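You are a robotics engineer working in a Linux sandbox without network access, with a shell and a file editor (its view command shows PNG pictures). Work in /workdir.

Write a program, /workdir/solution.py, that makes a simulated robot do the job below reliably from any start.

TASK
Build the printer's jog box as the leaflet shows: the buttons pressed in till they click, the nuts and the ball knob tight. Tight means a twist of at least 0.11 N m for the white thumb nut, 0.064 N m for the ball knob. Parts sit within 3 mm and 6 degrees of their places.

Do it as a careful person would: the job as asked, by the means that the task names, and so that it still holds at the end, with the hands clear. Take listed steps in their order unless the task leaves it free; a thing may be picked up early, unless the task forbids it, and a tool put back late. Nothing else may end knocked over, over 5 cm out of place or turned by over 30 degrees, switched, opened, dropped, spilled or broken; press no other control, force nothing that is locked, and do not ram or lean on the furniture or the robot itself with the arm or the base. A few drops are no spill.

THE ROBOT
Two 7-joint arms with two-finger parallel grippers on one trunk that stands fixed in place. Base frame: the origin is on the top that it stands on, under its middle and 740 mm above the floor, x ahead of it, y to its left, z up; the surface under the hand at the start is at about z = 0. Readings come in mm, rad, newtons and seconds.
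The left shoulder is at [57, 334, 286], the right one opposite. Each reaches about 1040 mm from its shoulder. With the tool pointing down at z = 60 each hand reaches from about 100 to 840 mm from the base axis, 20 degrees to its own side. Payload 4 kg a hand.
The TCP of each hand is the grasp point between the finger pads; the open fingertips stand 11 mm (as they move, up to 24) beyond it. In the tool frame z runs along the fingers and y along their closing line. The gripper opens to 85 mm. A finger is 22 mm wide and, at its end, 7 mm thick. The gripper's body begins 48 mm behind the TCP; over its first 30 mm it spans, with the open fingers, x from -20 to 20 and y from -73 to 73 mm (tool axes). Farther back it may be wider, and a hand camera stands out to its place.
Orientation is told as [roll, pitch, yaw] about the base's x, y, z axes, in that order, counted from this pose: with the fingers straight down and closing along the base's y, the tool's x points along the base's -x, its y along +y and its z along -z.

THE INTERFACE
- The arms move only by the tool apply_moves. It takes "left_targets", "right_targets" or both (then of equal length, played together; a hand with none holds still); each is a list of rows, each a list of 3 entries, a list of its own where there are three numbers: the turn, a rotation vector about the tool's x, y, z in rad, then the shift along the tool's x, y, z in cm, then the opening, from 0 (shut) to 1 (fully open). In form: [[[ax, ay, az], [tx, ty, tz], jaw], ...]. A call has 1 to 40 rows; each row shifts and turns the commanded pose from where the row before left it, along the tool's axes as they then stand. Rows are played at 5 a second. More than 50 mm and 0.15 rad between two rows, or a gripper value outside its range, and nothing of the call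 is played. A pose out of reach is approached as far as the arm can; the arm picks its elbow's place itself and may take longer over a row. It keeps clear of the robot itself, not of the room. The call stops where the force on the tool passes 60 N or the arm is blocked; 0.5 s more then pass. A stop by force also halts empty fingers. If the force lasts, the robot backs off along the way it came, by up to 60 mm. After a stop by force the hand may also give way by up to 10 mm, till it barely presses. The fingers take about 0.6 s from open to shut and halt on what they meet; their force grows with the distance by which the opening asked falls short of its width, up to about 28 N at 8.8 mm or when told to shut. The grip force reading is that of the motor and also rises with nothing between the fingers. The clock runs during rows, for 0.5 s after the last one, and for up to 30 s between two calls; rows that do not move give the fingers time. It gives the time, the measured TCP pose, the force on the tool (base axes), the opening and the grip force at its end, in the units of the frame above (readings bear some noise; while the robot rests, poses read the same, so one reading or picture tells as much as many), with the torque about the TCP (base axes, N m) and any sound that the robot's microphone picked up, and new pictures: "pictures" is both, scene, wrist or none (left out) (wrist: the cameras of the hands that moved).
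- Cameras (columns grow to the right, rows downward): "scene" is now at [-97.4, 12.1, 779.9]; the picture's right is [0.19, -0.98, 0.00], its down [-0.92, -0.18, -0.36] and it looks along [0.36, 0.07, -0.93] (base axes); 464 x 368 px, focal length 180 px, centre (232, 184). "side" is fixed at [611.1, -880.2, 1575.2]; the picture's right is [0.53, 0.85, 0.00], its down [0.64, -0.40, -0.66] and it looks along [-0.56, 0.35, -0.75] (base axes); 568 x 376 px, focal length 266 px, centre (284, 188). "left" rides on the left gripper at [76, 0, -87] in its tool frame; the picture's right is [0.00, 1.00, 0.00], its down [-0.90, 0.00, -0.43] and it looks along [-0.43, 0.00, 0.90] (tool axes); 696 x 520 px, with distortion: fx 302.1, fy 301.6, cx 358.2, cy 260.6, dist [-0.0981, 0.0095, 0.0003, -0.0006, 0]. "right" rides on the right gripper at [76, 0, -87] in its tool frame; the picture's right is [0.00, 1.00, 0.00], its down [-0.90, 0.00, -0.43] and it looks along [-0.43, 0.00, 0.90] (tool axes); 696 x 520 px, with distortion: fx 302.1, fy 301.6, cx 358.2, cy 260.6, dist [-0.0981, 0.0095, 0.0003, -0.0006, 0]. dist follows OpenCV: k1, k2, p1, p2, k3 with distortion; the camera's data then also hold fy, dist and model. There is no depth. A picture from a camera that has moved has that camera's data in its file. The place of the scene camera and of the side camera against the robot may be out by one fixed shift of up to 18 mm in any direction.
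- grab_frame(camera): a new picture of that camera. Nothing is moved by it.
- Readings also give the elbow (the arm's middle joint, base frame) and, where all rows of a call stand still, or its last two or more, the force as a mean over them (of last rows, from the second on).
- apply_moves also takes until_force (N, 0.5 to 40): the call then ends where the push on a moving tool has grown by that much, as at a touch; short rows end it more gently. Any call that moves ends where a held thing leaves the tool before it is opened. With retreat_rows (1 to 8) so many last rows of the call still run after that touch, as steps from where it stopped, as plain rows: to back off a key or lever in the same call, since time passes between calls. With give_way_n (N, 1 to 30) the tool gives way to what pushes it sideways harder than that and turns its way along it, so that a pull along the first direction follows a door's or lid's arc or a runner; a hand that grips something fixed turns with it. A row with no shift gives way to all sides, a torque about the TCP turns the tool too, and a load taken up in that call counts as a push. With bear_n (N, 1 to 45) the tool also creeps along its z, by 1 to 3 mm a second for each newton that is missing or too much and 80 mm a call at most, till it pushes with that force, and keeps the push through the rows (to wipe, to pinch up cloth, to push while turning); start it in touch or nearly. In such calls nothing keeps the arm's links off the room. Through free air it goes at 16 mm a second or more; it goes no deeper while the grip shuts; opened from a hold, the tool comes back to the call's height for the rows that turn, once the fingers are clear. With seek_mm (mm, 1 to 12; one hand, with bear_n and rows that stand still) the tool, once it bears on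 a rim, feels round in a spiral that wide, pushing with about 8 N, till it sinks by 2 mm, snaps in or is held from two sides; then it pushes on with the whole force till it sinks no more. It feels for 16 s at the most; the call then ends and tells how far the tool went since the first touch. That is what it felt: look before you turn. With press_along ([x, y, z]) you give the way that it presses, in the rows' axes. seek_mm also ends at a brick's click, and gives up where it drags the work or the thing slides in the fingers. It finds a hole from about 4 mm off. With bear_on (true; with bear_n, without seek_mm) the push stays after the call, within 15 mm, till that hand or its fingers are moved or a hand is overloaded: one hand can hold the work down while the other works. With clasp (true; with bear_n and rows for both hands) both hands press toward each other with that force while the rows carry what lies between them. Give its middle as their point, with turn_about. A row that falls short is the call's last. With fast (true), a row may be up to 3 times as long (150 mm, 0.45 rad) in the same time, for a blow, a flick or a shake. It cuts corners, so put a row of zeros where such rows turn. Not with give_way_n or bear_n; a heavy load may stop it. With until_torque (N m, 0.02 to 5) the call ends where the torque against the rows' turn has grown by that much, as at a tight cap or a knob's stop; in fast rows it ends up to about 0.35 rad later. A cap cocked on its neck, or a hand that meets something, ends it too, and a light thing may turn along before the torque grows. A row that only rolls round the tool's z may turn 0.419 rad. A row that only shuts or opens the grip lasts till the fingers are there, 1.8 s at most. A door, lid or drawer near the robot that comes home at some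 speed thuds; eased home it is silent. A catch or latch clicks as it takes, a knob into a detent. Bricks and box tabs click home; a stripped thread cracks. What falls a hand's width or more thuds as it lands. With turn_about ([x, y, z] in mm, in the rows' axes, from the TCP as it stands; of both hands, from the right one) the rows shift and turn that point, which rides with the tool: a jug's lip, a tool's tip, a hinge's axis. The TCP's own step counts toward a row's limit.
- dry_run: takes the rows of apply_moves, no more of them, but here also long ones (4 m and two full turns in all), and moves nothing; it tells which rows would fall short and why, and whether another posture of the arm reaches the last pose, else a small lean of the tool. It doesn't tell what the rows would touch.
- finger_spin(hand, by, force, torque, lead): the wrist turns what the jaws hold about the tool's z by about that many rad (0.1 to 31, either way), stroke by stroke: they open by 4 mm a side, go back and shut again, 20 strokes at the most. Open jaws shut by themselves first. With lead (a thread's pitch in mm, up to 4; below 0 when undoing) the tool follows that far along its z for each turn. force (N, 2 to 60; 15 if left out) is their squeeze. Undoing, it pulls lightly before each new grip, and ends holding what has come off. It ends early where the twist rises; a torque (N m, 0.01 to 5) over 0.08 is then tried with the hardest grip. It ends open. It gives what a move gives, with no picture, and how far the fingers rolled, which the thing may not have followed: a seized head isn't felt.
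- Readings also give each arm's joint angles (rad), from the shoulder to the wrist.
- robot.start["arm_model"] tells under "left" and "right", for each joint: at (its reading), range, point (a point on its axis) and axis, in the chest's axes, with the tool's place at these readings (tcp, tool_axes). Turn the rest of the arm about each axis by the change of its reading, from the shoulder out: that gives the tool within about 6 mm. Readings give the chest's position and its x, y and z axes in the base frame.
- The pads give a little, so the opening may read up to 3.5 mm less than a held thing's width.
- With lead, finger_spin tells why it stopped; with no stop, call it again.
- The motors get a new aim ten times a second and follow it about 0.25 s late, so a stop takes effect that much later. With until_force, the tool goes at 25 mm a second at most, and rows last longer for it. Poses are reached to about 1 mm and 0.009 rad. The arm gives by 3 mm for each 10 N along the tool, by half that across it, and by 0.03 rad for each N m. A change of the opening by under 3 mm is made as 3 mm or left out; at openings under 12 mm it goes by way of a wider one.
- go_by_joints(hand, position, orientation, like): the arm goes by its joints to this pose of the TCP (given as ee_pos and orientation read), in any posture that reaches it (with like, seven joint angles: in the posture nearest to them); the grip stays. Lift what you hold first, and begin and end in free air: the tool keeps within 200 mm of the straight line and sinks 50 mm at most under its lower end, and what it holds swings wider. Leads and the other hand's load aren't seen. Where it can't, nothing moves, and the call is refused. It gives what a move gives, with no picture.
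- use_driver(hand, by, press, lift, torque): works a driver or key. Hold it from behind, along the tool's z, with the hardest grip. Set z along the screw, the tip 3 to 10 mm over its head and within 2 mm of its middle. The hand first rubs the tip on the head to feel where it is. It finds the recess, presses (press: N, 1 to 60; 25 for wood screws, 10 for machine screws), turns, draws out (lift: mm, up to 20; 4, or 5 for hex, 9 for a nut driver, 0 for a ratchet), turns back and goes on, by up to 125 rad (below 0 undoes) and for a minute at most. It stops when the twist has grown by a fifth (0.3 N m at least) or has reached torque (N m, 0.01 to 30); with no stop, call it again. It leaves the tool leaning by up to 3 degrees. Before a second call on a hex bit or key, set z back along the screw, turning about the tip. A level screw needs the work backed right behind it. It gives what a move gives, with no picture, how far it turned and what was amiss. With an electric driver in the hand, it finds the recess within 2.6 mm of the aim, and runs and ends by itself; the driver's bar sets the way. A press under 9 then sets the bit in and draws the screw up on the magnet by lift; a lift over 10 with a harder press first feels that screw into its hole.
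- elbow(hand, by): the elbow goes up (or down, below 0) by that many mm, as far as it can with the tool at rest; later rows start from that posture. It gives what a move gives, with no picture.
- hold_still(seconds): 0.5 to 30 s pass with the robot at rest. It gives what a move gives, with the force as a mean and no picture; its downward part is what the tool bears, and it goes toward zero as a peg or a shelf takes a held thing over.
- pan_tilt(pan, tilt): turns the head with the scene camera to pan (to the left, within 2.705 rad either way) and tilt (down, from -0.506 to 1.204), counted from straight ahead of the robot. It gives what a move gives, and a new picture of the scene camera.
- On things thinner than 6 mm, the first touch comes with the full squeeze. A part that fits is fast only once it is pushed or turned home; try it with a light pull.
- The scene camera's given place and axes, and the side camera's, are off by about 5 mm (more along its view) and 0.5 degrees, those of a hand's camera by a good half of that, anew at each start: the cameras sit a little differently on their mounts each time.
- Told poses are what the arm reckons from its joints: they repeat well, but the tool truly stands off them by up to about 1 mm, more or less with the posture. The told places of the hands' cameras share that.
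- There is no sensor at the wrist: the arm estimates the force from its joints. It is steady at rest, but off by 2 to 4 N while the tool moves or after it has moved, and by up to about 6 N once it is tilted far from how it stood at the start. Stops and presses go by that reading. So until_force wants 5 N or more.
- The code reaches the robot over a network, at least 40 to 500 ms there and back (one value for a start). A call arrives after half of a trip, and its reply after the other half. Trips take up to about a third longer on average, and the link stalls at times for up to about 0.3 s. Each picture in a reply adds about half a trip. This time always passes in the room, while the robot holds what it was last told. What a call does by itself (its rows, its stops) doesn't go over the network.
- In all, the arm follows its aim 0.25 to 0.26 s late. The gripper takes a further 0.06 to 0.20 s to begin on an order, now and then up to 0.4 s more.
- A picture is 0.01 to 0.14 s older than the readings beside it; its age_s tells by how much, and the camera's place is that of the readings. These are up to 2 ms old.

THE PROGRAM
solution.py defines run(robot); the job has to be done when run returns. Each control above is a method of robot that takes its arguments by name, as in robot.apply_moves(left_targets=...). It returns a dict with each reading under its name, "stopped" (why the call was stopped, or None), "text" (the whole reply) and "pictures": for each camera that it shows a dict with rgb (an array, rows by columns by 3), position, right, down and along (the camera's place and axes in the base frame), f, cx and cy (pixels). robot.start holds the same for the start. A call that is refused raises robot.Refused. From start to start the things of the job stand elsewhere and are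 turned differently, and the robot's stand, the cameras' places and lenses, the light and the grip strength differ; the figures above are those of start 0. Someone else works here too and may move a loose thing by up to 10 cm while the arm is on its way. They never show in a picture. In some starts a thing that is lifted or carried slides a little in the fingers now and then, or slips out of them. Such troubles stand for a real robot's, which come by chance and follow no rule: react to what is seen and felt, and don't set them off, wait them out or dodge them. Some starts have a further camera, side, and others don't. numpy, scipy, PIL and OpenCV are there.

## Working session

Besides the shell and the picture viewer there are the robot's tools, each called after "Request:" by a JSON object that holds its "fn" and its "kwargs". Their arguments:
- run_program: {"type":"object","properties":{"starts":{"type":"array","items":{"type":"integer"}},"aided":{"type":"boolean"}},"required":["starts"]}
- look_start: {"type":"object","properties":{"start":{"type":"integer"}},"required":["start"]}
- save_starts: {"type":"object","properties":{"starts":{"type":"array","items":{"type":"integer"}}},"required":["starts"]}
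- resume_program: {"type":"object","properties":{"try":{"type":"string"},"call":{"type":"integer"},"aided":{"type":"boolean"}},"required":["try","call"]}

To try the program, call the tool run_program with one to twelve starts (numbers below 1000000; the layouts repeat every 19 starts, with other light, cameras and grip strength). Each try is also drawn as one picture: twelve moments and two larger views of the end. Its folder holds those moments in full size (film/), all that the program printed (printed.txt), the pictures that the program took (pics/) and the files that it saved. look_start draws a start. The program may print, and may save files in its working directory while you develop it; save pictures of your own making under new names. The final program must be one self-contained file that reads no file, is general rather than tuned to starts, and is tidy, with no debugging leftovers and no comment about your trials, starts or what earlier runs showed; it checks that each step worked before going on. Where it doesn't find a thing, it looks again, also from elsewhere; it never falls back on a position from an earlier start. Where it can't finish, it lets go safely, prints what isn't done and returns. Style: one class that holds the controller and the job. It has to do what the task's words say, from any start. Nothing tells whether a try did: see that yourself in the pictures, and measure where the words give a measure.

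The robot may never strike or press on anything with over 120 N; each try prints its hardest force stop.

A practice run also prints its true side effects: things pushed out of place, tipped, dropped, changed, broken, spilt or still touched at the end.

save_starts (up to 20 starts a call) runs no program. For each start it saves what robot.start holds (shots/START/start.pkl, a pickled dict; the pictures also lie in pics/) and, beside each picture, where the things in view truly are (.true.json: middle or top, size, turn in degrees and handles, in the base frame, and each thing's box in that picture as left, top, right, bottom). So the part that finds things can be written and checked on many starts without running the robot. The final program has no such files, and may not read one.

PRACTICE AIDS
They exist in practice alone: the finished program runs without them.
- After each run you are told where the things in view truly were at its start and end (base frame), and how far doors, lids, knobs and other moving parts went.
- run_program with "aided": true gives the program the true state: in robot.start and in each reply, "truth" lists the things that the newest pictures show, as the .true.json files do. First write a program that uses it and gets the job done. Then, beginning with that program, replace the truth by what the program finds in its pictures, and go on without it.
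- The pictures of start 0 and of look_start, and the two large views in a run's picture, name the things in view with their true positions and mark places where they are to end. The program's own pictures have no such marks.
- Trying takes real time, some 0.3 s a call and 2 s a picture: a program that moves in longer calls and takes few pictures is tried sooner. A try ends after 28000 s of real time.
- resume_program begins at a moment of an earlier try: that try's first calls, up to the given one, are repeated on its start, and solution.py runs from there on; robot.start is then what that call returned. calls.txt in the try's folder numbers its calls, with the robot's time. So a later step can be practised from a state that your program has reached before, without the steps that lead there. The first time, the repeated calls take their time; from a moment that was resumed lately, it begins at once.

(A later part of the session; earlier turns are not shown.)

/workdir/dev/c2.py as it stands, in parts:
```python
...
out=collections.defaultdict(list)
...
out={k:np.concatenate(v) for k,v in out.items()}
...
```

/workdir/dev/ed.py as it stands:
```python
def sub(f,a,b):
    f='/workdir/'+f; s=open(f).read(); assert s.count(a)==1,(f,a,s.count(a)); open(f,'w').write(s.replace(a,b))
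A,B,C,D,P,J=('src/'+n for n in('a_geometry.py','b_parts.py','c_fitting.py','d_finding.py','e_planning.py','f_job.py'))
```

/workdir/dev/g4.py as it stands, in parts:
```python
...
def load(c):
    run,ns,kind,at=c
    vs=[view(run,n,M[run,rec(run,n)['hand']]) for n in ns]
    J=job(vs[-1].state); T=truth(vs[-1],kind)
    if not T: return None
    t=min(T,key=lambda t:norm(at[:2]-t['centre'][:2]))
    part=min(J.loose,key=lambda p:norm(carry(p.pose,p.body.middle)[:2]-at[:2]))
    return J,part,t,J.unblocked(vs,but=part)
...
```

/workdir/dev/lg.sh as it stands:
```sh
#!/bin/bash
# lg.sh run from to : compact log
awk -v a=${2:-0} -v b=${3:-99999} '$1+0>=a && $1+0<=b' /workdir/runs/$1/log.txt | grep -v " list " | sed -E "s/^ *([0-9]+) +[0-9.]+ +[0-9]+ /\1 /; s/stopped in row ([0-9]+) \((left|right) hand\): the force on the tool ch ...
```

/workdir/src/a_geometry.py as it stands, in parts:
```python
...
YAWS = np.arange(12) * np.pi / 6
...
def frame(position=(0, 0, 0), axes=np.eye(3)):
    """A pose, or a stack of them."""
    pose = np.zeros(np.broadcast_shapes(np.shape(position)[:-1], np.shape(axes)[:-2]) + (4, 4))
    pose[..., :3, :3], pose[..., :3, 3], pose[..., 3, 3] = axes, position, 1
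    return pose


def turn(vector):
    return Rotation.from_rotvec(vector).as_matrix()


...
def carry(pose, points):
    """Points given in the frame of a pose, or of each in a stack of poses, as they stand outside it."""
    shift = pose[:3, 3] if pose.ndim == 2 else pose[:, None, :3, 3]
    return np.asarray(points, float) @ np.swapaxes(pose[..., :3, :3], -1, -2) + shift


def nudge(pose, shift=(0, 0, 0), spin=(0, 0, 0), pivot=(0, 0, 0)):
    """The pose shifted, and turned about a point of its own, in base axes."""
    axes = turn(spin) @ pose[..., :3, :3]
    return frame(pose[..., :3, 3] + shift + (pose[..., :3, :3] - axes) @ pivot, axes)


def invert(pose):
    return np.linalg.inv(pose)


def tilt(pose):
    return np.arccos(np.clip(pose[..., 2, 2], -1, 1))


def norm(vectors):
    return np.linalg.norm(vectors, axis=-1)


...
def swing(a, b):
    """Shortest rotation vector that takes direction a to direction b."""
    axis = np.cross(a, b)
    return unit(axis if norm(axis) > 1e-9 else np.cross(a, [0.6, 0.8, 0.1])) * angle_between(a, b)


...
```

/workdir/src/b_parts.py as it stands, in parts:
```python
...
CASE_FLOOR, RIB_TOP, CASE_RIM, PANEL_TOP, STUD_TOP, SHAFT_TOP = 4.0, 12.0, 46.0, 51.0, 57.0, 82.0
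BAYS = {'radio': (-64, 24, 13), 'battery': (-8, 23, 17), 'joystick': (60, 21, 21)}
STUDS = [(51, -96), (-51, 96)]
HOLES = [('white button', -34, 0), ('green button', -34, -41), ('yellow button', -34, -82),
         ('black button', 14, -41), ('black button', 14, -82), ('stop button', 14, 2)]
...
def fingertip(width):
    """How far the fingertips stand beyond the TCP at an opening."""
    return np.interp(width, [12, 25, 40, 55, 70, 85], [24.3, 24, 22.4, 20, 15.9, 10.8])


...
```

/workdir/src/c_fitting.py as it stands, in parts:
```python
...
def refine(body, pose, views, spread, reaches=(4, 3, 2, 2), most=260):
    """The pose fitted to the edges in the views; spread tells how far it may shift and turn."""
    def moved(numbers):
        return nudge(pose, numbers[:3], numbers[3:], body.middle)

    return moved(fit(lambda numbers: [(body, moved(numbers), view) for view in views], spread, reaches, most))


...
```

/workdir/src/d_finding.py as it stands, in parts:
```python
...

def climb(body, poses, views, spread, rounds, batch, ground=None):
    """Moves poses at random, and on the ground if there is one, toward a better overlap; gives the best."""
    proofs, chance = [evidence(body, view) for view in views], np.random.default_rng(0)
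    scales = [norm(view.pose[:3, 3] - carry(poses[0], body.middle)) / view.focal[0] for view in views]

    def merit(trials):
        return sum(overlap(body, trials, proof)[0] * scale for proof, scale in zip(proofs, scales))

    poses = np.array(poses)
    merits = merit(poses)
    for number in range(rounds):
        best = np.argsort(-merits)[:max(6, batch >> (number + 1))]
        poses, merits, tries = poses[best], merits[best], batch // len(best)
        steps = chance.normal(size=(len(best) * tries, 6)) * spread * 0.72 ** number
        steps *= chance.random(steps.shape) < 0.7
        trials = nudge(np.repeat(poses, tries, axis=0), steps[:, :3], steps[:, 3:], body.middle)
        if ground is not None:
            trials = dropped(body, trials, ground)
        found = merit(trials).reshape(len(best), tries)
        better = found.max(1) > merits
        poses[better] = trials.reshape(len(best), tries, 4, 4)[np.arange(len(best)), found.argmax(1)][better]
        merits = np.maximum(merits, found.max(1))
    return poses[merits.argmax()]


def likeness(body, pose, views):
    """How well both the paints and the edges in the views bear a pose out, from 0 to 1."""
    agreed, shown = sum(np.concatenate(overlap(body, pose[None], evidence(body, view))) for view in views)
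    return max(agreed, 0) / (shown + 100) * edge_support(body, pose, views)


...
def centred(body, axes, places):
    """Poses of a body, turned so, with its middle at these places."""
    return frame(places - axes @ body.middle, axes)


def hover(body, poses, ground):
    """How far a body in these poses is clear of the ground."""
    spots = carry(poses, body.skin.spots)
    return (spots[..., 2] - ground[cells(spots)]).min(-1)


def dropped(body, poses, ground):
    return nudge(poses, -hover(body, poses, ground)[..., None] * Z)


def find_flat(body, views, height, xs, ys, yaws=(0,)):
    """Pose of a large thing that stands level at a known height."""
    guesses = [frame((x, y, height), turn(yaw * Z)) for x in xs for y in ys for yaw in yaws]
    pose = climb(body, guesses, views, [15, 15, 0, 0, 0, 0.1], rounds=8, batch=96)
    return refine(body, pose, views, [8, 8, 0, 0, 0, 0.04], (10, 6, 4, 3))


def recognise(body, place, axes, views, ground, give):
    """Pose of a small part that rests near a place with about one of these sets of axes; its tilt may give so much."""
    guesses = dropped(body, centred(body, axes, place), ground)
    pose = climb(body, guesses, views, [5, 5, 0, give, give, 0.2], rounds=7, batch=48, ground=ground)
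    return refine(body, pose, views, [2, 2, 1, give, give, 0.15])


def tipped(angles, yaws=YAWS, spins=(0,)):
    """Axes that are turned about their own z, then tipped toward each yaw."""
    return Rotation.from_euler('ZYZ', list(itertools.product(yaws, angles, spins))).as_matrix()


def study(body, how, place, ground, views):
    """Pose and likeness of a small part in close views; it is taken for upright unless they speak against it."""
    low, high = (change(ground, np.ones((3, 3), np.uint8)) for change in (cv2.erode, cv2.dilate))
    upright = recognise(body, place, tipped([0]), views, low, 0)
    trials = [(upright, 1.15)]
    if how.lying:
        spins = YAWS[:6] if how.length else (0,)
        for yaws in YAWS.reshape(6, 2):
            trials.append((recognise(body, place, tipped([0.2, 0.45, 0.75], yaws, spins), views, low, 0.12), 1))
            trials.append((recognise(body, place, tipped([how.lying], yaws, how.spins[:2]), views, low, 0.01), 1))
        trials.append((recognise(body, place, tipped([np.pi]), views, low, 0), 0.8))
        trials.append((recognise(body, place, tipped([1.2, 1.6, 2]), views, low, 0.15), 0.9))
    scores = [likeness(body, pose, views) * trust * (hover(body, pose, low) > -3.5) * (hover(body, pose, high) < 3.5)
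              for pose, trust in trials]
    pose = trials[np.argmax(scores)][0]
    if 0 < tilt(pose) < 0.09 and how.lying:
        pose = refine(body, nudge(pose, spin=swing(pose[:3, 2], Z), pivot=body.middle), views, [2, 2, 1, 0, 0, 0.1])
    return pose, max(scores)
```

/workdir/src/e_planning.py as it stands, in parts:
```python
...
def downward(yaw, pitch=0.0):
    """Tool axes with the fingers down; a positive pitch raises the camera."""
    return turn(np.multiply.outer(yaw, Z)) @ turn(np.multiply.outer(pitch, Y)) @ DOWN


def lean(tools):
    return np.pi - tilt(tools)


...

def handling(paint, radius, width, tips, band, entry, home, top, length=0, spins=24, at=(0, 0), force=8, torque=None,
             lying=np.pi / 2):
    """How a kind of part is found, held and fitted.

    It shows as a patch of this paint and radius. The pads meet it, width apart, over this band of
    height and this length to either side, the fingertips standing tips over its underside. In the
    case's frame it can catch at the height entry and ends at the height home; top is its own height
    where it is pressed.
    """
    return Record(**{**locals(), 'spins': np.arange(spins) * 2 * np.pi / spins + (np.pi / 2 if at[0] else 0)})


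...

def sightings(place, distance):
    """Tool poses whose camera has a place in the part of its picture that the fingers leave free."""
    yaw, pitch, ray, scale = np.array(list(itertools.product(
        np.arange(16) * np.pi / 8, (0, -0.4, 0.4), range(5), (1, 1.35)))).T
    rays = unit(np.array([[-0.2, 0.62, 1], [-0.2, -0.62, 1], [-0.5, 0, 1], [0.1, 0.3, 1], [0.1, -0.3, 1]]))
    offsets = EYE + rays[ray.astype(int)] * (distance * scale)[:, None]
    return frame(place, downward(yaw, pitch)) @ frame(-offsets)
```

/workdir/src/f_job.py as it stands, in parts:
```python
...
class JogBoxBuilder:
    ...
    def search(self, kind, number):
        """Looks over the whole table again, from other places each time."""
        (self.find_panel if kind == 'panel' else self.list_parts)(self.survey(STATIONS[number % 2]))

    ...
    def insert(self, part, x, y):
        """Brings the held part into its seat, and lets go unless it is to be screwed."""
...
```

```bash
cd /workdir; grep -n -B8 -A3 "slipped" runs/017_start56/log.txt | cut -c1-190 | head -30; echo; grep -n -B6 "slipped" runs/017_start39/log.txt | cut -c1-190 | head -30; cat dev/k5.py
```

```text
27-  69  118.6  252 l grasped radio [192.5, 441.1, 12.1] tilt 9 yaw -111.4 low 0.6 | TRUE d[0.5, 1.1, -13.9] tilt 10 yaw 69.0 z[15.0, 38.0] w 26.1
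28-  72  127.2  274 l mv 10 {'until_force': 6} [298.1, -133.4, 35.4] [0.007, -0.18, 2.62] F [0.0, 2.6, 2.0] w 26.1 stopped in row 10 (left hand): the force on the tool changed by as much as 
29-  80  139.3  294 l examined True radio [288.7, -127.4, 16.0] tilt 0 yaw 150.1 low 8.7 | TRUE d[0.7, -0.4, 1.0] tilt 0 yaw -30.0 z[8.0, 22.0] like 0.55
30-  83  149.0  305 l grasp lean 0 rel 0 open 40 q [0.674, 0.915, -0.761, 1.587, 0.744, 0.946, -1.168] pred -0.98
31-  89  154.0  314 l settle 5 [[0.02, 0.68, 0.06]]
32-  90  154.0  316 l mv 3 {'until_force': 8} [288.1, -128.0, 37.2] [0.005, 0.0, 2.62] F [-1.0, 1.0, 1.5] w 40.5 
33-  92  157.9  321 l grasped radio [288.4, -127.4, 16.0] tilt 0 yaw 150.1 low 8.7 | TRUE d[-0.6, -0.4, -14.0] tilt 0 yaw -30.0 z[23.0, 37.0] w 26.1
34-  94  157.9  328 l mv 13 {} [254.6, -14.5, 132.2] [0.0, 0.002, 3.138] F [-0.4, 1.1, 1.0] w 0.0 stopped in row 13 (left hand): the held thing left the tool; the commanded 
35:  94  161.3  328 l SETBACK RuntimeError: the part slipped out of the fingers
36- 111  189.1  384 l examined False radio [254.7, -14.5, 111.3] tilt 0 yaw 179.8 low 104.0 | TRUE d[-0.3, -6.5, 85.3] tilt 74 yaw -38.0 z[12.0, 41.0] like 0.00
37- 117  202.4  408 l examined True stop button [10.8, -106.3, 20.1] tilt 0 yaw -118.9 low -0.1 | TRUE d[-0.2, -0.3, 0.1] tilt 0 yaw 62.0 z[0.0, 41.0] like 0.50
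38- 143  241.3  485 r  list board [290.6, 48.1, 10.0] tilt 0 yaw -0.5 low -0.0

53- 134  227.1  408 l examined True battery [405.4, -76.2, 16.7] tilt 0 yaw 29.7 low 8.2 | TRUE d[0.4, -1.2, -0.3] tilt 0 yaw 30.0 z[8.0, 25.0] like 0.45
54- 137  233.8  414 l grasp lean 0 rel 0 open 48 q [0.696, 0.822, -0.288, 1.508, 0.278, 0.852, -1.604] pred -1.79
55- 143  238.3  421 l settle 5 [[-0.34, 0.24, 0.21]]
56- 144  238.3  422 l mv 3 {'until_force': 8} [405.1, -77.4, 36.8] [-0.002, 0.005, -2.629] F [1.1, -0.2, -0.5] w 48.5 
57- 146  241.1  427 l mv 4 {} [405.2, -77.0, 51.7] [-0.002, 0.005, -2.627] F [1.8, 0.1, 0.1] w 7.7 stopped in row 4 (left hand): the held thing left the tool; the commanded p
58- 146  242.6  427 l grasped battery [405.3, -76.9, 31.5] tilt 0 yaw 29.5 low 22.9 | TRUE d[-0.7, 0.1, 14.5] tilt 0 yaw 30.0 z[8.0, 25.0] w 7.7
59: 146  242.6  427 l SETBACK RuntimeError: the part slipped out of the fingers
--
63- 161  261.1  455 l mv 3 {'until_force': 8} [406.3, -79.5, 37.0] [0.0, 0.002, -2.623] F [-0.9, 0.8, -0.3] w 48.5 
64- 163  265.3  461 l grasped battery [405.6, -78.6, 16.3] tilt 0 yaw -150.1 low 7.8 | TRUE d[-1.4, -0.6, -3.7] tilt 9 yaw 30.0 z[8.0, 32.0] w 34.1
65- 166  269.3  469 l held battery [307.7, 91.9, 112.1] tilt 0 yaw 179.9 low 103.5 | TRUE d[1.7, -0.1, 11.1] tilt 9 yaw 0.0 z[89.0, 114.0] slid [2.89, -0.15, 0.01] [0.0, -0.0, 2.0] like 0.05
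66- 166  269.3  470 l case [339.96, 99.02, 8.15] moved [0.58, 0.12]  0.2 low 8.0 | TRUE d[-0.0, -1.0, 0.5] tilt 0 yaw 0.0 z[8.0, 65.0] sup 0.51
67- 168  271.1  477 l mv 7 {'until_force': 10} [337.7, 90.4, 63.9] [-0.003, 0.0, -3.14] F [0.3, 1.0, -0.4] w 34.1 
68- 169  274.3  481 l mv 5 {} [336.7, 91.4, 56.6] [0.006, -0.003, -3.14] F [0.3, -0.7, 1.4] w 0.0 stopped in row 5 (left hand): the held thing left the tool; the commanded p
69: 169  276.1  481 l SETBACK RuntimeError: the part slipped out of the fingers
"""offline planning of all layouts with perfect sight and a modelled dry run: k5.py seed [layouts]"""
from replay import *
from multiprocessing import Pool
def things_of(s):
    T={}
    for f in glob.glob(f'/workdir/shots/{s}/pics/*.true.json'):
        j=json.load(open(f))
        for t in (j if isinstance(j,list) else j.get('things',j)): T[t['name'],tuple(np.round(t['centre']))]=t
    return [t for t in T.values() if t['name'] in N]
FP={}
class Fake(JogBoxBuilder):
    def __init__(s,lay,rng):
        s.shapes=S; s.hand,s.held='right',None; s.opening=dict.fromkeys(SIDES,OPEN); s.loose,s.fitted,s.blanks,s.mishaps=[],[],[],[]; s.log=[]; s.refused=0
        s.readings={}; s.board=s.leaflet=s.case=None
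        for s.hand in SIDES: s.play([frame((330,560*SIDES[s.hand],260),downward(np.pi))])
        T=things_of(lay); c=[t for t in T if N[t['name']]=='case'][0]['centre']
        s.case=s.thing('case',frame((*c[:2],8))); s.board=s.thing('board',frame((*c[:2],0))); s.leaflet=s.thing('leaflet',frame((c[0]+187,c[1],0)))
        s.loose=[s.thing('panel',frame((c[0]+67,c[1]+250,20)))]; g=s.ground()
        for t in T:
            k=N[t['name']]
            if k in('case','board','leaflet','panel'): continue
            tl=np.radians(t.get('tilt',0) if t.get('tilt',0)>4 and k!='ball' else 0); a=turn(np.radians(t['yaw']+90)*Z); h=rng.uniform(0,7)
            if 0<tl<1: d=np.array(t['centre'][:2])-c[:2]; d=d*(abs(d)>[125,350]); h=heading(d)+np.pi/2
            a=turn(tl*np.array([np.cos(h),np.sin(h),0]))@a
            s.loose.append(s.thing(k,dropped(S[k],centred(S[k],a,np.array(t['centre'])),g)))
    def reaches(s,poses):
        w=round(s.width())
        if w not in FP: F=finger_solids(w); FP[w]=np.concatenate([scatter(F,400)[0]]+[x.corners for x in F]),hand_probes(w)[:700:3]
        T=np.array(poses); ok=True
        for pr,rb,rm in zip(FP[w],(57,36),(36,15)):
            p=carry(T,pr)
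            ok&=all(norm(p[...,:2]-(60,y)).min()>rb for y in(330,-330)) and (norm(p[...,:2])>rm+17*(p[...,2]<45)).all()
        d=norm(T[:,:3,3]-WRIST*T[:,:3,2]-shoulder(s.hand)); ok&=d.min()>248 and d.max()<730
        s.refused+=not ok
        if ok and (T[:,0,3]-WRIST*T[:,0,2]).max()>s.board.pose[0,3]+345: s.log.append('WALL%d'%((T[:,0,3]-WRIST*T[:,0,2]).max()-s.board.pose[0,3]))
        return ok
    def play(s,poses,**o):
        T=poses[-1]; s.readings=dict(s.readings); s.readings[s.hand+'_ee_pos']=T[:3,3]; s.readings[s.hand+'_orientation']=Rotation.from_matrix(T[:3,:3]@DOWN).as_euler('xyz')
        s.readings[s.hand+'_grip_width']=KINDS[s.held.kind].width if s.held else s.opening[s.hand]; s.readings[s.hand+'_joint angles']=[0]*6+[posture(s.hand,T)[0]]
    def look(s): return None
    def locate(s,kind):
        p=[p for p in s.loose if p.kind==kind][0]
        if tilt(p.pose)<0.05: p.pose=nudge(p.pose,spin=swing(p.pose[:3,2],Z))
        s.look_round(p); return p
    def grasp(s,part,grip):
        T=part.pose@grip; s.held=part; part.grip=squared(KINDS[part.kind],grip); s.opening[s.hand]=0; s.play([nudge(T,15*Z)]); s.log.append('%s%d'%(s.hand[0],np.degrees(lean(T))))
    def lower(s,d,**k): s.play([nudge(s.tool(),-(d-4)*Z)]); s.log.append('put(%d,%d)%d'%(*s.held_pose()[:2,3],np.degrees(lean(s.tool()))))
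    def sight_part(s,*a): pass
    def sight_case(s,*a): return s.case.pose
    def sight_shaft(s,*a): return 0,60
    def enter(s,part,seat,case): s.play([case@seat@part.grip]); return True
    def fasten(s,part): s.back_off(45)
def one(a):
    seed,lay=a; J=Fake(lay,np.random.default_rng(seed*100+lay)); out=[]
    for kind,x,y in STEPS:
        P=[p for p in J.loose if p.kind==kind]
        if not P: continue
        J.log=[]; J.refused=0; at=P[0].pose[:3,3].round().astype(int); tl=np.degrees(tilt(P[0].pose)); t0=time.time()
        try: part=J.fetch(kind,x,y); J.insert(part,x,y); J.fasten(part)
        except RuntimeError as e:
            J.log.append('FAIL '+str(e)); J.loose=[p for p in J.loose if p is not P[0]]; J.held=None; J.opening[J.hand]=OPEN; J.play([frame((380,250*SIDES[J.hand],260),downward(np.pi))])
            if kind=='panel': break
        if len(J.log)>3 or J.refused>2 or any(l[0] in'FW' for l in J.log) or '-v' in sys.argv and len(J.log)>1: out.append('%s(%d,%d)t%d: %s r%d %.0fs'%(kind,*at[:2],tl,' '.join(J.log),J.refused,time.time()-t0))
    return '%d '%lay+'\n   '.join(out)
if __name__=='__main__':
    A=[int(a) for a in sys.argv[1:] if a!='-v']
    for r in Pool(2).imap(one,[(A[0],l) for l in A[1:] or range(19)]): print(r,flush=True)
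```

```bash
cd /workdir; for r in runs/01[0-7]*; do [ -f $r/log.txt ] && python - $r <<'E'
import re,sys
r=sys.argv[1]; out=[]; ng=0
for l in open(r+'/log.txt'):
    m=re.search(r'^ *(\d+).* (held|grasped) ([a-z ]+) \[.*TRUE d\[(.*?), (.*?), (.*?)\] tilt (\d+)',l)
    if m:
        dz=float(m[6]); 
        if m[2]=='grasped':
            ng+=1
            if dz>-11.5 : out.append('%s:G %s dz%.0f'%(m[1],m[3],dz))
        else:
            s=re.search(r'slid \[(.*?), (.*?), (.*?)\]',l)
            if abs(dz)>2.5 or s and abs(float(s[3]))>2.5: out.append('%s:H %s dz%.0f s%s'%(m[1],m[3],dz,s and s[3]))
    if 'slipped' in l and 'SETBACK' in l: out.append(l.split()[0]+':SLIP')
print(r[5:],'lay',int(r.split('start')[1])%19,'grasps',ng,'; '.join(out)[:420])
E
done
```

```text
010_start0 lay 0 grasps 10 197:H panel dz7 s-0.01
010_start15 lay 15 grasps 6 
010_start17 lay 17 grasps 8 
010_start2 lay 2 grasps 8 120:G battery dz-1
012_start15 lay 15 grasps 15 355:G white button dz1; 366:G white button dz1; 377:G white button dz1; 397:G white button dz1
013_start22 lay 3 grasps 8 140:G battery dz-1
013_start26 lay 7 grasps 11 
013_start31 lay 12 grasps 12 85:G radio dz0
013_start37 lay 18 grasps 15 94:SLIP; 163:G radio dz-3
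016_start41 lay 3 grasps 19 117:G battery dz3
016_start45 lay 7 grasps 21 
016_start50 lay 12 grasps 21 
016_start52 lay 14 grasps 17 
017_start39 lay 1 grasps 13 146:G battery dz14; 146:SLIP; 163:G battery dz-4; 166:H battery dz11 s0.01; 169:SLIP
017_start42 lay 4 grasps 1 64:G radio dz4
017_start44 lay 6 grasps 17 
017_start47 lay 9 grasps 11 423:G yellow button dz-0
017_start49 lay 11 grasps 14 194:H joystick dz-1 s5.55
017_start51 lay 13 grasps 15 
017_start54 lay 16 grasps 10 
017_start56 lay 18 grasps 2 94:SLIP
```

```bash
cd /workdir; W=190 dev/lg.sh 017_start39 169 260 | grep -v DRY | head -30; cat runs/017_start39/printed.txt | head; ls runs/017_start39 | grep -v "^v0" | head -30
```

```text
169 l mv 5 {} [336.7,91.4,56.6] [0.006,-0.003,-3.14] F [0.3,-0.7,1.4] w 0.0 stopped in row 5 (left hand): the held thing left the tool; the commanded p
169 l SETBACK RuntimeError: the part slipped out of the fingers
177 l examined True battery [339.7,84.1,25.8] tilt 22 yaw 179.5 | TRUE d[-0.3,0.1,-0.2] tilt 19 yaw 0.0 z[12.0,39.0] like 0.27
177 l stand_up battery
180 l grasp lean 7 rel 14 open 48
186 l settle 5 [[0.32,-0.3,-0.18]]
187 l mv 3 uf8 [339.5,85.1,47.0] [0.117,0.017,-3.135] F [1.0,1.7,1.1] w 48.0 
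189 l grasped battery [339.3,83.0,25.8] tilt 21 yaw -179.5 | TRUE d[-0.7,-0.0,-15.2] tilt 20 yaw 1.0 z[27.0,55.0] w 36.0
192 l mv 9 uf6 [405.2,-76.9,42.4] [-0.003,0.003,3.14] F [-0.4,2.3,1.5] w 36.0 STOP8 
192 l peck 1 tool xy [65.23,167.73] yaw -5.0 over entry -7.6
200 l examined True battery [405.3,-79.2,16.5] tilt 0 yaw -0.0 | TRUE d[0.3,-1.2,-0.5] tilt 0 yaw 0.0 z[8.0,25.0] like 0.49
203 l grasp lean 0 rel 0 open 48
209 l settle 5 [[-0.28,-0.11,1.05]]
210 l mv 4 uf8 [405.5,-79.3,36.1] [0.002,0.007,-3.142] F [-0.1,0.4,0.8] w 48.7 
212 l grasped battery [404.7,-79.2,16.5] tilt 0 yaw 0.0 | TRUE d[0.7,-0.2,-14.5] tilt 0 yaw 0.0 z[23.0,40.0] w 34.1
215 l held battery [305.1,91.0,112.4] tilt 0 yaw 0.2 | TRUE d[-0.9,-1.0,-0.6] tilt 0 yaw 0.0 z[104.0,121.0] slid [-0.51,0.45,0.02] [-0.0,0.0,-1.0] like 0.18
215 l case [339.77,98.76,8.11] moved [-0.19,-0.27]  0.2 | TRUE d[-0.2,-1.2,0.5] tilt 0 yaw 0.0 z[8.0,65.0] sup 0.51
217 l mv 7 uf10 [340.4,91.6,62.4] [0.0,0.002,-3.14] F [1.1,1.0,-0.3] w 34.1 
219 l held battery [339.8,90.4,33.4] tilt 1 yaw 0.3 | TRUE d[-0.2,-1.6,0.4] tilt 1 yaw 0.0 z[25.0,42.0] slid [0.07,0.08,-0.02] [0.0,-0.0,-2.0] like 0.17
219 l case [339.47,98.72,8.32] moved [-0.3,-0.03]  0.2 | TRUE d[-0.5,-1.3,0.5] tilt 0 yaw 0.0 z[8.0,65.0] sup 0.52
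220 l settle 1 [[-0.05,0.05,0.19]]
221 l mv 10 uf6 [340.4,91.4,43.3] [0.0,0.002,-3.14] F [0.6,1.6,1.8] w 34.1 STOP10 
221 l peck 1 tool xy [-0.24,-0.15] yaw 2.0 over entry -4.9
221 l ENTER battery True pecks 1
226 l mv 10 uf8 [338.9,90.7,53.2] [0.0,0.0,-3.14] F [-1.6,1.2,1.4] w 0.0 STOP10 
227 l press battery -0.1 False
227 l ==== STEP 2 joystick
242 l examined True joystick [255.0,284.4,46.9] tilt 0 yaw 120.1 | TRUE d[0.0,-0.6,-0.1] tilt 0 yaw 120.0 z[8.0,86.0] like 0.43
247 r grasp lean 0 rel 0 open 56
250 r settle 2 [[0.16,-0.21,-0.2]]
battery: the part slipped out of the fingers
battery: the part slipped out of the fingers
white button: the arm fell short
white button: the part is nowhere to be seen
white button: the part is nowhere to be seen
white button: the part is nowhere to be seen
white button: the part is nowhere to be seen
white button: the part is nowhere to be seen
white button: the part is nowhere to be seen
Traceback (most recent call last):
calls.txt
film
film.png
log.txt
pics
printed.txt
solution.py
step00.pkl
step01.pkl
step02.pkl
step03.pkl
step04.pkl
step05.pkl
step06.pkl
v1000.pkl
v1003.pkl
v1006.pkl
v1011.pkl
v1014.pkl
v1017.pkl
v1020.pkl
v1023.pkl
v1026.pkl
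v1029.pkl
v1032.pkl
v1035.pkl
v1040.pkl
v1043.pkl
v1046.pkl
v1049.pkl
```

```bash
cd /workdir/dev; cp -r ../src ../src_017; cat > /tmp/p1.py <<'E'
from ed import *
s=open('/workdir/'+P).read()
a=s.index('def handling('); b=s.index('def sightings(')
s=s[:a]+'''def pinch(width, height, patch, axes=np.eye(3), spins=(0, np.pi)):
    """Two faces of a part, width apart, that the pads can meet at this height, and their half sizes.

    In the pinch's own frame the fingers close along y, or along y turned about z by one of the spins.
    """
    return Record(width=width, pose=frame(height * Z, axes), patch=np.array(patch), spins=spins)


def endwise(width, height, patch):
    return pinch(width, height, patch, turn(np.pi / 2 * Z))


def flatwise(width, patch):
    return pinch(width, width / 2, patch, turn(np.pi / 2 * X))


def handling(paint, radius, width, tips, band, entry, home, top, others=(), length=0, spins=24, at=(0, 0), force=8,
             torque=None, lying=np.pi / 2):
    """How a kind of part is found, held and fitted.

    It shows as a patch of this paint and radius. The pads meet it, width apart, over this band of
    height and this length to either side, the fingertips standing tips over its underside; the
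    other pinches only serve to move it about. In the case's frame it can catch at the height entry
    and ends at the height home; top is its own height where it is pressed.
    """
    spins = np.arange(spins) * 2 * np.pi / spins + (np.pi / 2 if at[0] else 0)
    pinches = [pinch(width, np.mean(band), (length, np.ptp(band) / 2), spins=spins), *others]
    return Record(**locals())


KINDS = {
    'joystick': handling('black', 24, 42, 17, (0, 28), RIB_TOP, CASE_FLOOR, 78, length=15, spins=4),
    'radio': handling('red', 16, 26, 4.5, (0, 9), RIB_TOP, CASE_FLOOR, 13,
                      [endwise(47.6, 4.5, (9, 4.5)), flatwise(13.5, (8, 6))], length=16, spins=2),
    'battery': handling('teal', 20, 34, 5.5, (5, 12), RIB_TOP, CASE_FLOOR, 17,
                        [endwise(45.8, 8.5, (10, 3.5)), flatwise(17, (14, 10))], length=14, spins=2),
    'panel': handling('blue', 80, 14.6, 8, (5, 25), STUD_TOP, CASE_RIM, 5, length=20, spins=2, at=(55.6, 0)),
    'nut': handling('white', 12, 23.4, 3, (3, 13.6), STUD_TOP, PANEL_TOP, 14, [flatwise(14, (2, 2))], torque=0.155),
    'stop button': handling('red', 15, 30.8, 16, (29, 37.5), PANEL_TOP, 32.7, 40.5, [flatwise(40.5, (1, 1))],
                            force=30, lying=1.45),
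    'collar': handling('black', 14, 32, 2, (0, 8), 76, PANEL_TOP, 12, [flatwise(12, (3, 3))]),
    'ball': handling('orange', 16, 33.6, 6, (12, 17), SHAFT_TOP, 76, 31.2, torque=0.09, lying=None),
    **{paint + ' button': handling(paint, 14, 28, 11.5, (18.5, 23.3), PANEL_TOP, 32.7, 28.6, [flatwise(28.5, (1, 1))],
                                   force=30, lying=1.46) for paint in ('white', 'green', 'yellow', 'black')}}
STEPS = ([(kind, 0, y) for kind, (y, _, _) in BAYS.items()] + [('panel', 0, 0)] + [('nut', x, y) for x, y in STUDS]
         + HOLES + [(kind, 0, BAYS['joystick'][0]) for kind in ('collar', 'ball')])


def plain_grips(how):
    """Tool poses in a part's own frame, straight from above."""
    return frame((*how.at, how.tips + fingertip(how.width)), downward(how.spins))


def squared(faces, grip):
    """The grip once the part has turned to lie flat on the pads."""
    local = invert(faces.pose) @ grip
    return faces.pose @ frame(axes=turn(swing(local[:3, 1], local[:3, 1] * [1, 1, 0]))) @ local


def leaning_grips(faces):
    """Tool poses in a part's own frame that pinch these faces, from all sides, and a cost for each.

    It is least where the pads meet the part squarely and well inside their rim.
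    """
    flat = faces.patch[0] > 5
    spin, pitch, skew, aside, depth = np.array(list(itertools.product(
        faces.spins, np.radians(np.arange(-180, 180, 10)), (0, -0.25, 0.25)[:1 + 2 * flat],
        (0, -6, 6, -12, 12)[:3 + 2 * flat], np.arange(-4, 15, 2)))).T
    tip = fingertip(faces.width)
    grips = frame(axes=downward(0, pitch)) @ frame(np.c_[aside, 0 * aside, depth - tip])
    spots = np.array(list(itertools.product(np.linspace(-1, 1, 7), [0], np.linspace(-1, 1, 5))))
    x, _, z = np.moveaxis(carry(invert(grips), spots * np.insert(faces.patch, 1, 0)), -1, 0)
    hold = np.minimum(11 - abs(x), tip - z).max(1)
    grips = faces.pose @ frame(axes=turn(np.outer(spin, Z)) @ turn(np.outer(skew, X))) @ grips
    return grips[hold > 3], (0.5 * np.maximum(8 - hold, 0) + 24 * abs(skew) + 0.05 * abs(aside))[hold > 3]


def turning_grips(faces, pose, axes):
    """Grips by which a part can be taken as it lies and set down with these axes, and a cost for each."""
    grips, costs = leaning_grips(faces)
    starts, ends = pose @ grips, frame(axes=axes) @ grips
    usable = np.all([(lean(tools) < np.where(tools[:, 2, 0] > 0, 1.1, 0.8)) & (abs(tools[:, 2, 1]) < 0.5)
                     for tools in (starts, ends)], 0)
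    return grips[usable], (costs + 2 * lean(ends) ** 2 + 6 * abs(starts[:, 2, 1]))[usable]


'''+s[b:]
open('/workdir/'+P,'w').write(s)
E
python /tmp/p1.py; grep -h "spin {" ../runs/016_start41/log.txt | cut -c1-200 | head -5; grep -o "grip_width.\{0,10\}" ../runs/016_start41/calls.txt | head -2; cat g4.py; cat vis.py | head -20
```

```text
 315  529.0  796 l spin {'stopped': None, 't': 590.1, 'fingers rolled': 15.708, 'strokes': 6} [389.6, -95.0, 89.5] [0.007, -0.007, -1.318]
 322  594.9  897 l spin {'stopped': None, 't': 664.9, 'fingers rolled': 15.533, 'strokes': 6} [389.2, -94.8, 86.5] [0.005, 0.002, -1.146]
 325  666.2  951 l spin {'stopped': 'the twist at the wrist rose to the torque asked for', 't': 691.0, 'fingers rolled': 2.094, 'strokes': 3} [389.4, -94.9, 86.0] [0.005, 0.004, 0.595]
 359  740.6 1097 l spin {'stopped': None, 't': 802.1, 'fingers rolled': 16.057, 'strokes': 6} [288.1, 98.3, 87.6] [0.0, -0.01, -1.665]
 362  803.4 1206 l spin {'stopped': None, 't': 873.6, 'fingers rolled': 15.708, 'strokes': 6} [288.3, 98.4, 85.3] [0.004, -0.005, -1.665]
"""regression of study() on the examine views of run 008"""
from replay import *
import re
from multiprocessing import Pool
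M=pickle.load(open('/tmp/mounts.pkl','rb'))
def cases():
    out=[]
    for s in (3,6,7,12):
        run=f'008_start{s}'; ns=numbers(run)
        for l in open(f'/workdir/runs/{run}/log.txt'):
            m=re.match(r'\s*(\d+) .* examined (\w+) ([a-z ]+) \[([^\]]*)\]',l)
            if m and m[3]!='panel':
                n=int(m[1]); i=ns.index(n); out.append((run,tuple(ns[i-1:i+1]),m[3],np.array(eval(m[4]))))
    return out
def load(c):
    run,ns,kind,at=c
    vs=[view(run,n,M[run,rec(run,n)['hand']]) for n in ns]
    J=job(vs[-1].state); T=truth(vs[-1],kind)
    if not T: return None
    t=min(T,key=lambda t:norm(at[:2]-t['centre'][:2]))
    part=min(J.loose,key=lambda p:norm(carry(p.pose,p.body.middle)[:2]-at[:2]))
    return J,part,t,J.unblocked(vs,but=part)
def one(c):
    r=load(c)
    if not r: return f'{c[:3]} no truth'
    J,part,t,vs=r; kind=c[2]; b=S[kind]; g=J.ground(); pl=np.array(t['centre'])+[2,-2,0]; t0=time.time()
    pose,sc=study(b,KINDS[c[2]],[*pl[:2],g[cells(pl)]],g,vs)
    d=carry(pose,b.middle)-t['centre']; tl=np.degrees(tilt(pose))
    bad=abs(tl-t['tilt'])>6 or (t["tilt"]<3)!=(tl<0.1) or norm(d[:2])>2.5
    return '%-12s %3d %-13s d%-18s tilt %3.0f/%3d yaw %5.1f like %.2f %s %s'%(c[0],c[1][-1],kind,np.round(d,1).tolist(),tl,t['tilt'],np.degrees(wrap(heading(pose[:3,0])-np.radians(t['yaw']+90),np.pi/2)) if KINDS[kind].length else 0,sc,getattr(study,'info',''),'<<<' if bad else '')
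if __name__=='__main__':
    cs=[c for c in cases() if not sys.argv[1:] or any(a in c[2] for a in sys.argv[1:])]
    for l in Pool(2).map(one,sorted(cs,key=lambda c:c[2])): print(l)
import sys,pickle,os,glob,time
sys.path.insert(0,os.path.dirname(__file__))
from mont import *
for _f in sorted(glob.glob('/workdir/src/[a-f]_*.py')): exec(compile(open(_f).read(),_f,'exec'))
N={'ball knob':'ball','battery block':'battery','black push button':'black button','dust collar':'collar','green push button':'green button','jog box case':'case','joystick unit':'joystick','radio module':'radio','stop button':'stop button','white push button':'white button','white thumb nut':'nut','yellow push button':'yellow button','button panel':'panel','jog box leaflet':'leaflet','jog box parts board':'board'}
def tpose(t): return frame([*t['centre'][:2],t['foot_top_z'][0]],turn([0,0,np.radians(t['yaw']+90)]))
def raw(f):
    d=pickle.load(open(f,'rb')); v=make_view(d,d.get('hand'),frame(*d['tool']),d['width']); v.rgb=d['rgb']; v.truth=d.get('truth'); return v
def load_views(fs,mount=np.zeros(6),gains=None):
    vs=[raw(f) for f in fs]
    if gains is None: gains=white_balance(vs)
    for v in vs: adjust(v,mount,gains); v.gains=gains
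    return vs
def mounted(v,m):
    w=changed(v,pose=v.told@frame(m[:3],turn(m[3:6])))
    if len(m)>6: w.focal=v.focal*(1+m[6])
    return w
def draw(items,size=450,pad=1.25,v=None):
    v=v or items[0][2]; lines=[contour(*it,most=500) for it in items]
    P=np.concatenate([project(v,carry(it[1],it[0].corners)) for it in items]); c=(P.min(0)+P.max(0))/2; r=(P.max(0)-P.min(0)).max()/2*padTraceback (most recent call last):
  File "/tmp/p1.py", line 1, in <module>
    from ed import *
ModuleNotFoundError: No module named 'ed'
```

```bash
cd /workdir/dev; export PYTHONPATH=/workdir/dev; python /tmp/p1.py; python - <<'E'
import pickle
for n in (316,323,326,360):
    print(pickle.load(open(f'/workdir/runs/016_start41/v{n:04d}.pkl','rb'))['width'])
E
cat > /tmp/p2.py <<'E'
from ed import *
sub(P,'''def pinch(width, height, patch, axes=np.eye(3), spins=(0, np.pi)):
    """Two faces of a part, width apart, that the pads can meet at this height, and their half sizes.
''','''def pinch(width, middle, patch, axes=np.eye(3), spins=(0, np.pi)):
    """Two faces of a part, width apart, that the pads can meet round this middle, and their half sizes.
''')
sub(P,"pose=frame(height * Z, axes)","pose=frame(middle, axes)")
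sub(P,"pinch(width, height, patch, turn(np.pi / 2 * Z))","pinch(width, height * Z, patch, turn(np.pi / 2 * Z))")
sub(P,"pinch(width, width / 2, patch, turn(np.pi / 2 * X))","pinch(width, width / 2 * Z, patch, turn(np.pi / 2 * X))")
sub(P,"pinch(width, np.mean(band), (length","pinch(width, (*at, np.mean(band)), (length")

# ---- finding: a part rests between two maps
sub(D,'''def climb(body, poses, views, spread, rounds, batch, ground=None):
    """Moves poses at random, and on the ground if there is one, toward a better overlap; gives the best."""''',
'''def climb(body, poses, views, spread, rounds, batch, grounds=None):
    """Moves poses at random, and resting if there are grounds, toward a better overlap; gives the best."""''')
sub(D,'''        if ground is not None:
            trials = dropped(body, trials, ground)
''','''        if grounds:
            trials = rested(body, trials, grounds)
''')
sub(D,'''def find_flat(''','''def rested(body, poses, grounds):
    """The poses raised out of the floor, or lowered on to the highest that may bear them."""
    floor, tops = (hover(body, poses, ground) for ground in grounds)
    return nudge(poses, np.clip(0, -floor, -tops)[..., None] * Z)


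def find_flat(''')
s=open('/workdir/'+D).read()
a=s.index('def recognise('); b=s.index('def tipped(')
s=s[:a]+'''def recognise(body, place, axes, views, grounds, give):
    """Pose of a small part that rests near a place with about one of these sets of axes; its tilt may give so much."""
    guesses = dropped(body, centred(body, axes, place), grounds[0])
    play = np.clip(-hover(body, guesses, grounds[1]), 0, 12)
    guesses = np.r_[guesses, nudge(guesses, np.outer(play, Z))[play > 3]]
    pose = climb(body, guesses, views, [5, 5, 4, give, give, 0.2], rounds=7, batch=48, grounds=grounds)
    return refine(body, pose, views, [2, 2, 1 + play.mean() / 6, give, give, 0.15])


'''+s[b:]
a=s.index('def study(')
s=s[:a]+'''def study(body, how, place, grounds, views):
    """Pose and likeness of a small part in close views; it is taken for upright unless they speak against it."""
    ways = [(tipped([0]), 0, 1.15)]
    if how.lying:
        spins, sides = (YAWS, YAWS[::3]) if how.length else ((0,), (0,))
        for yaws in YAWS.reshape(6, 2):
            ways += [(tipped([0.2, 0.45, 0.75], yaws, spins), 0.12, 1), (tipped([how.lying], yaws, sides), 0.01, 1)]
        ways += [(tipped([np.pi]), 0, 0.85)]
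        ways += [(tipped([angle], spins=spins), 0.15, 0.9 - 0.04 * angle) for angle in (1.1, 1.35, 1.8, 2.2, 2.7)]
    poses = [recognise(body, place, axes, views, grounds, give) for axes, give, _ in ways]
    scores = [likeness(body, pose, views) * trust * (norm((rested(body, pose, grounds) - pose)[:3, 3]) < 3.5)
              for pose, (_, _, trust) in zip(poses, ways)]
    pose = poses[np.argmax(scores)]
    if 0 < tilt(pose) < 0.09 and how.lying:
        pose = refine(body, nudge(pose, spin=swing(pose[:3, 2], Z), pivot=body.middle), views, [2, 2, 1, 0, 0, 0.1])
    return pose, max(scores)
'''
open('/workdir/'+D,'w').write(s)
E
python /tmp/p2.py; ls /tmp/mounts.pkl
```

```text
35.6
35.6
35.6
35.6
/tmp/mounts.pkl
```

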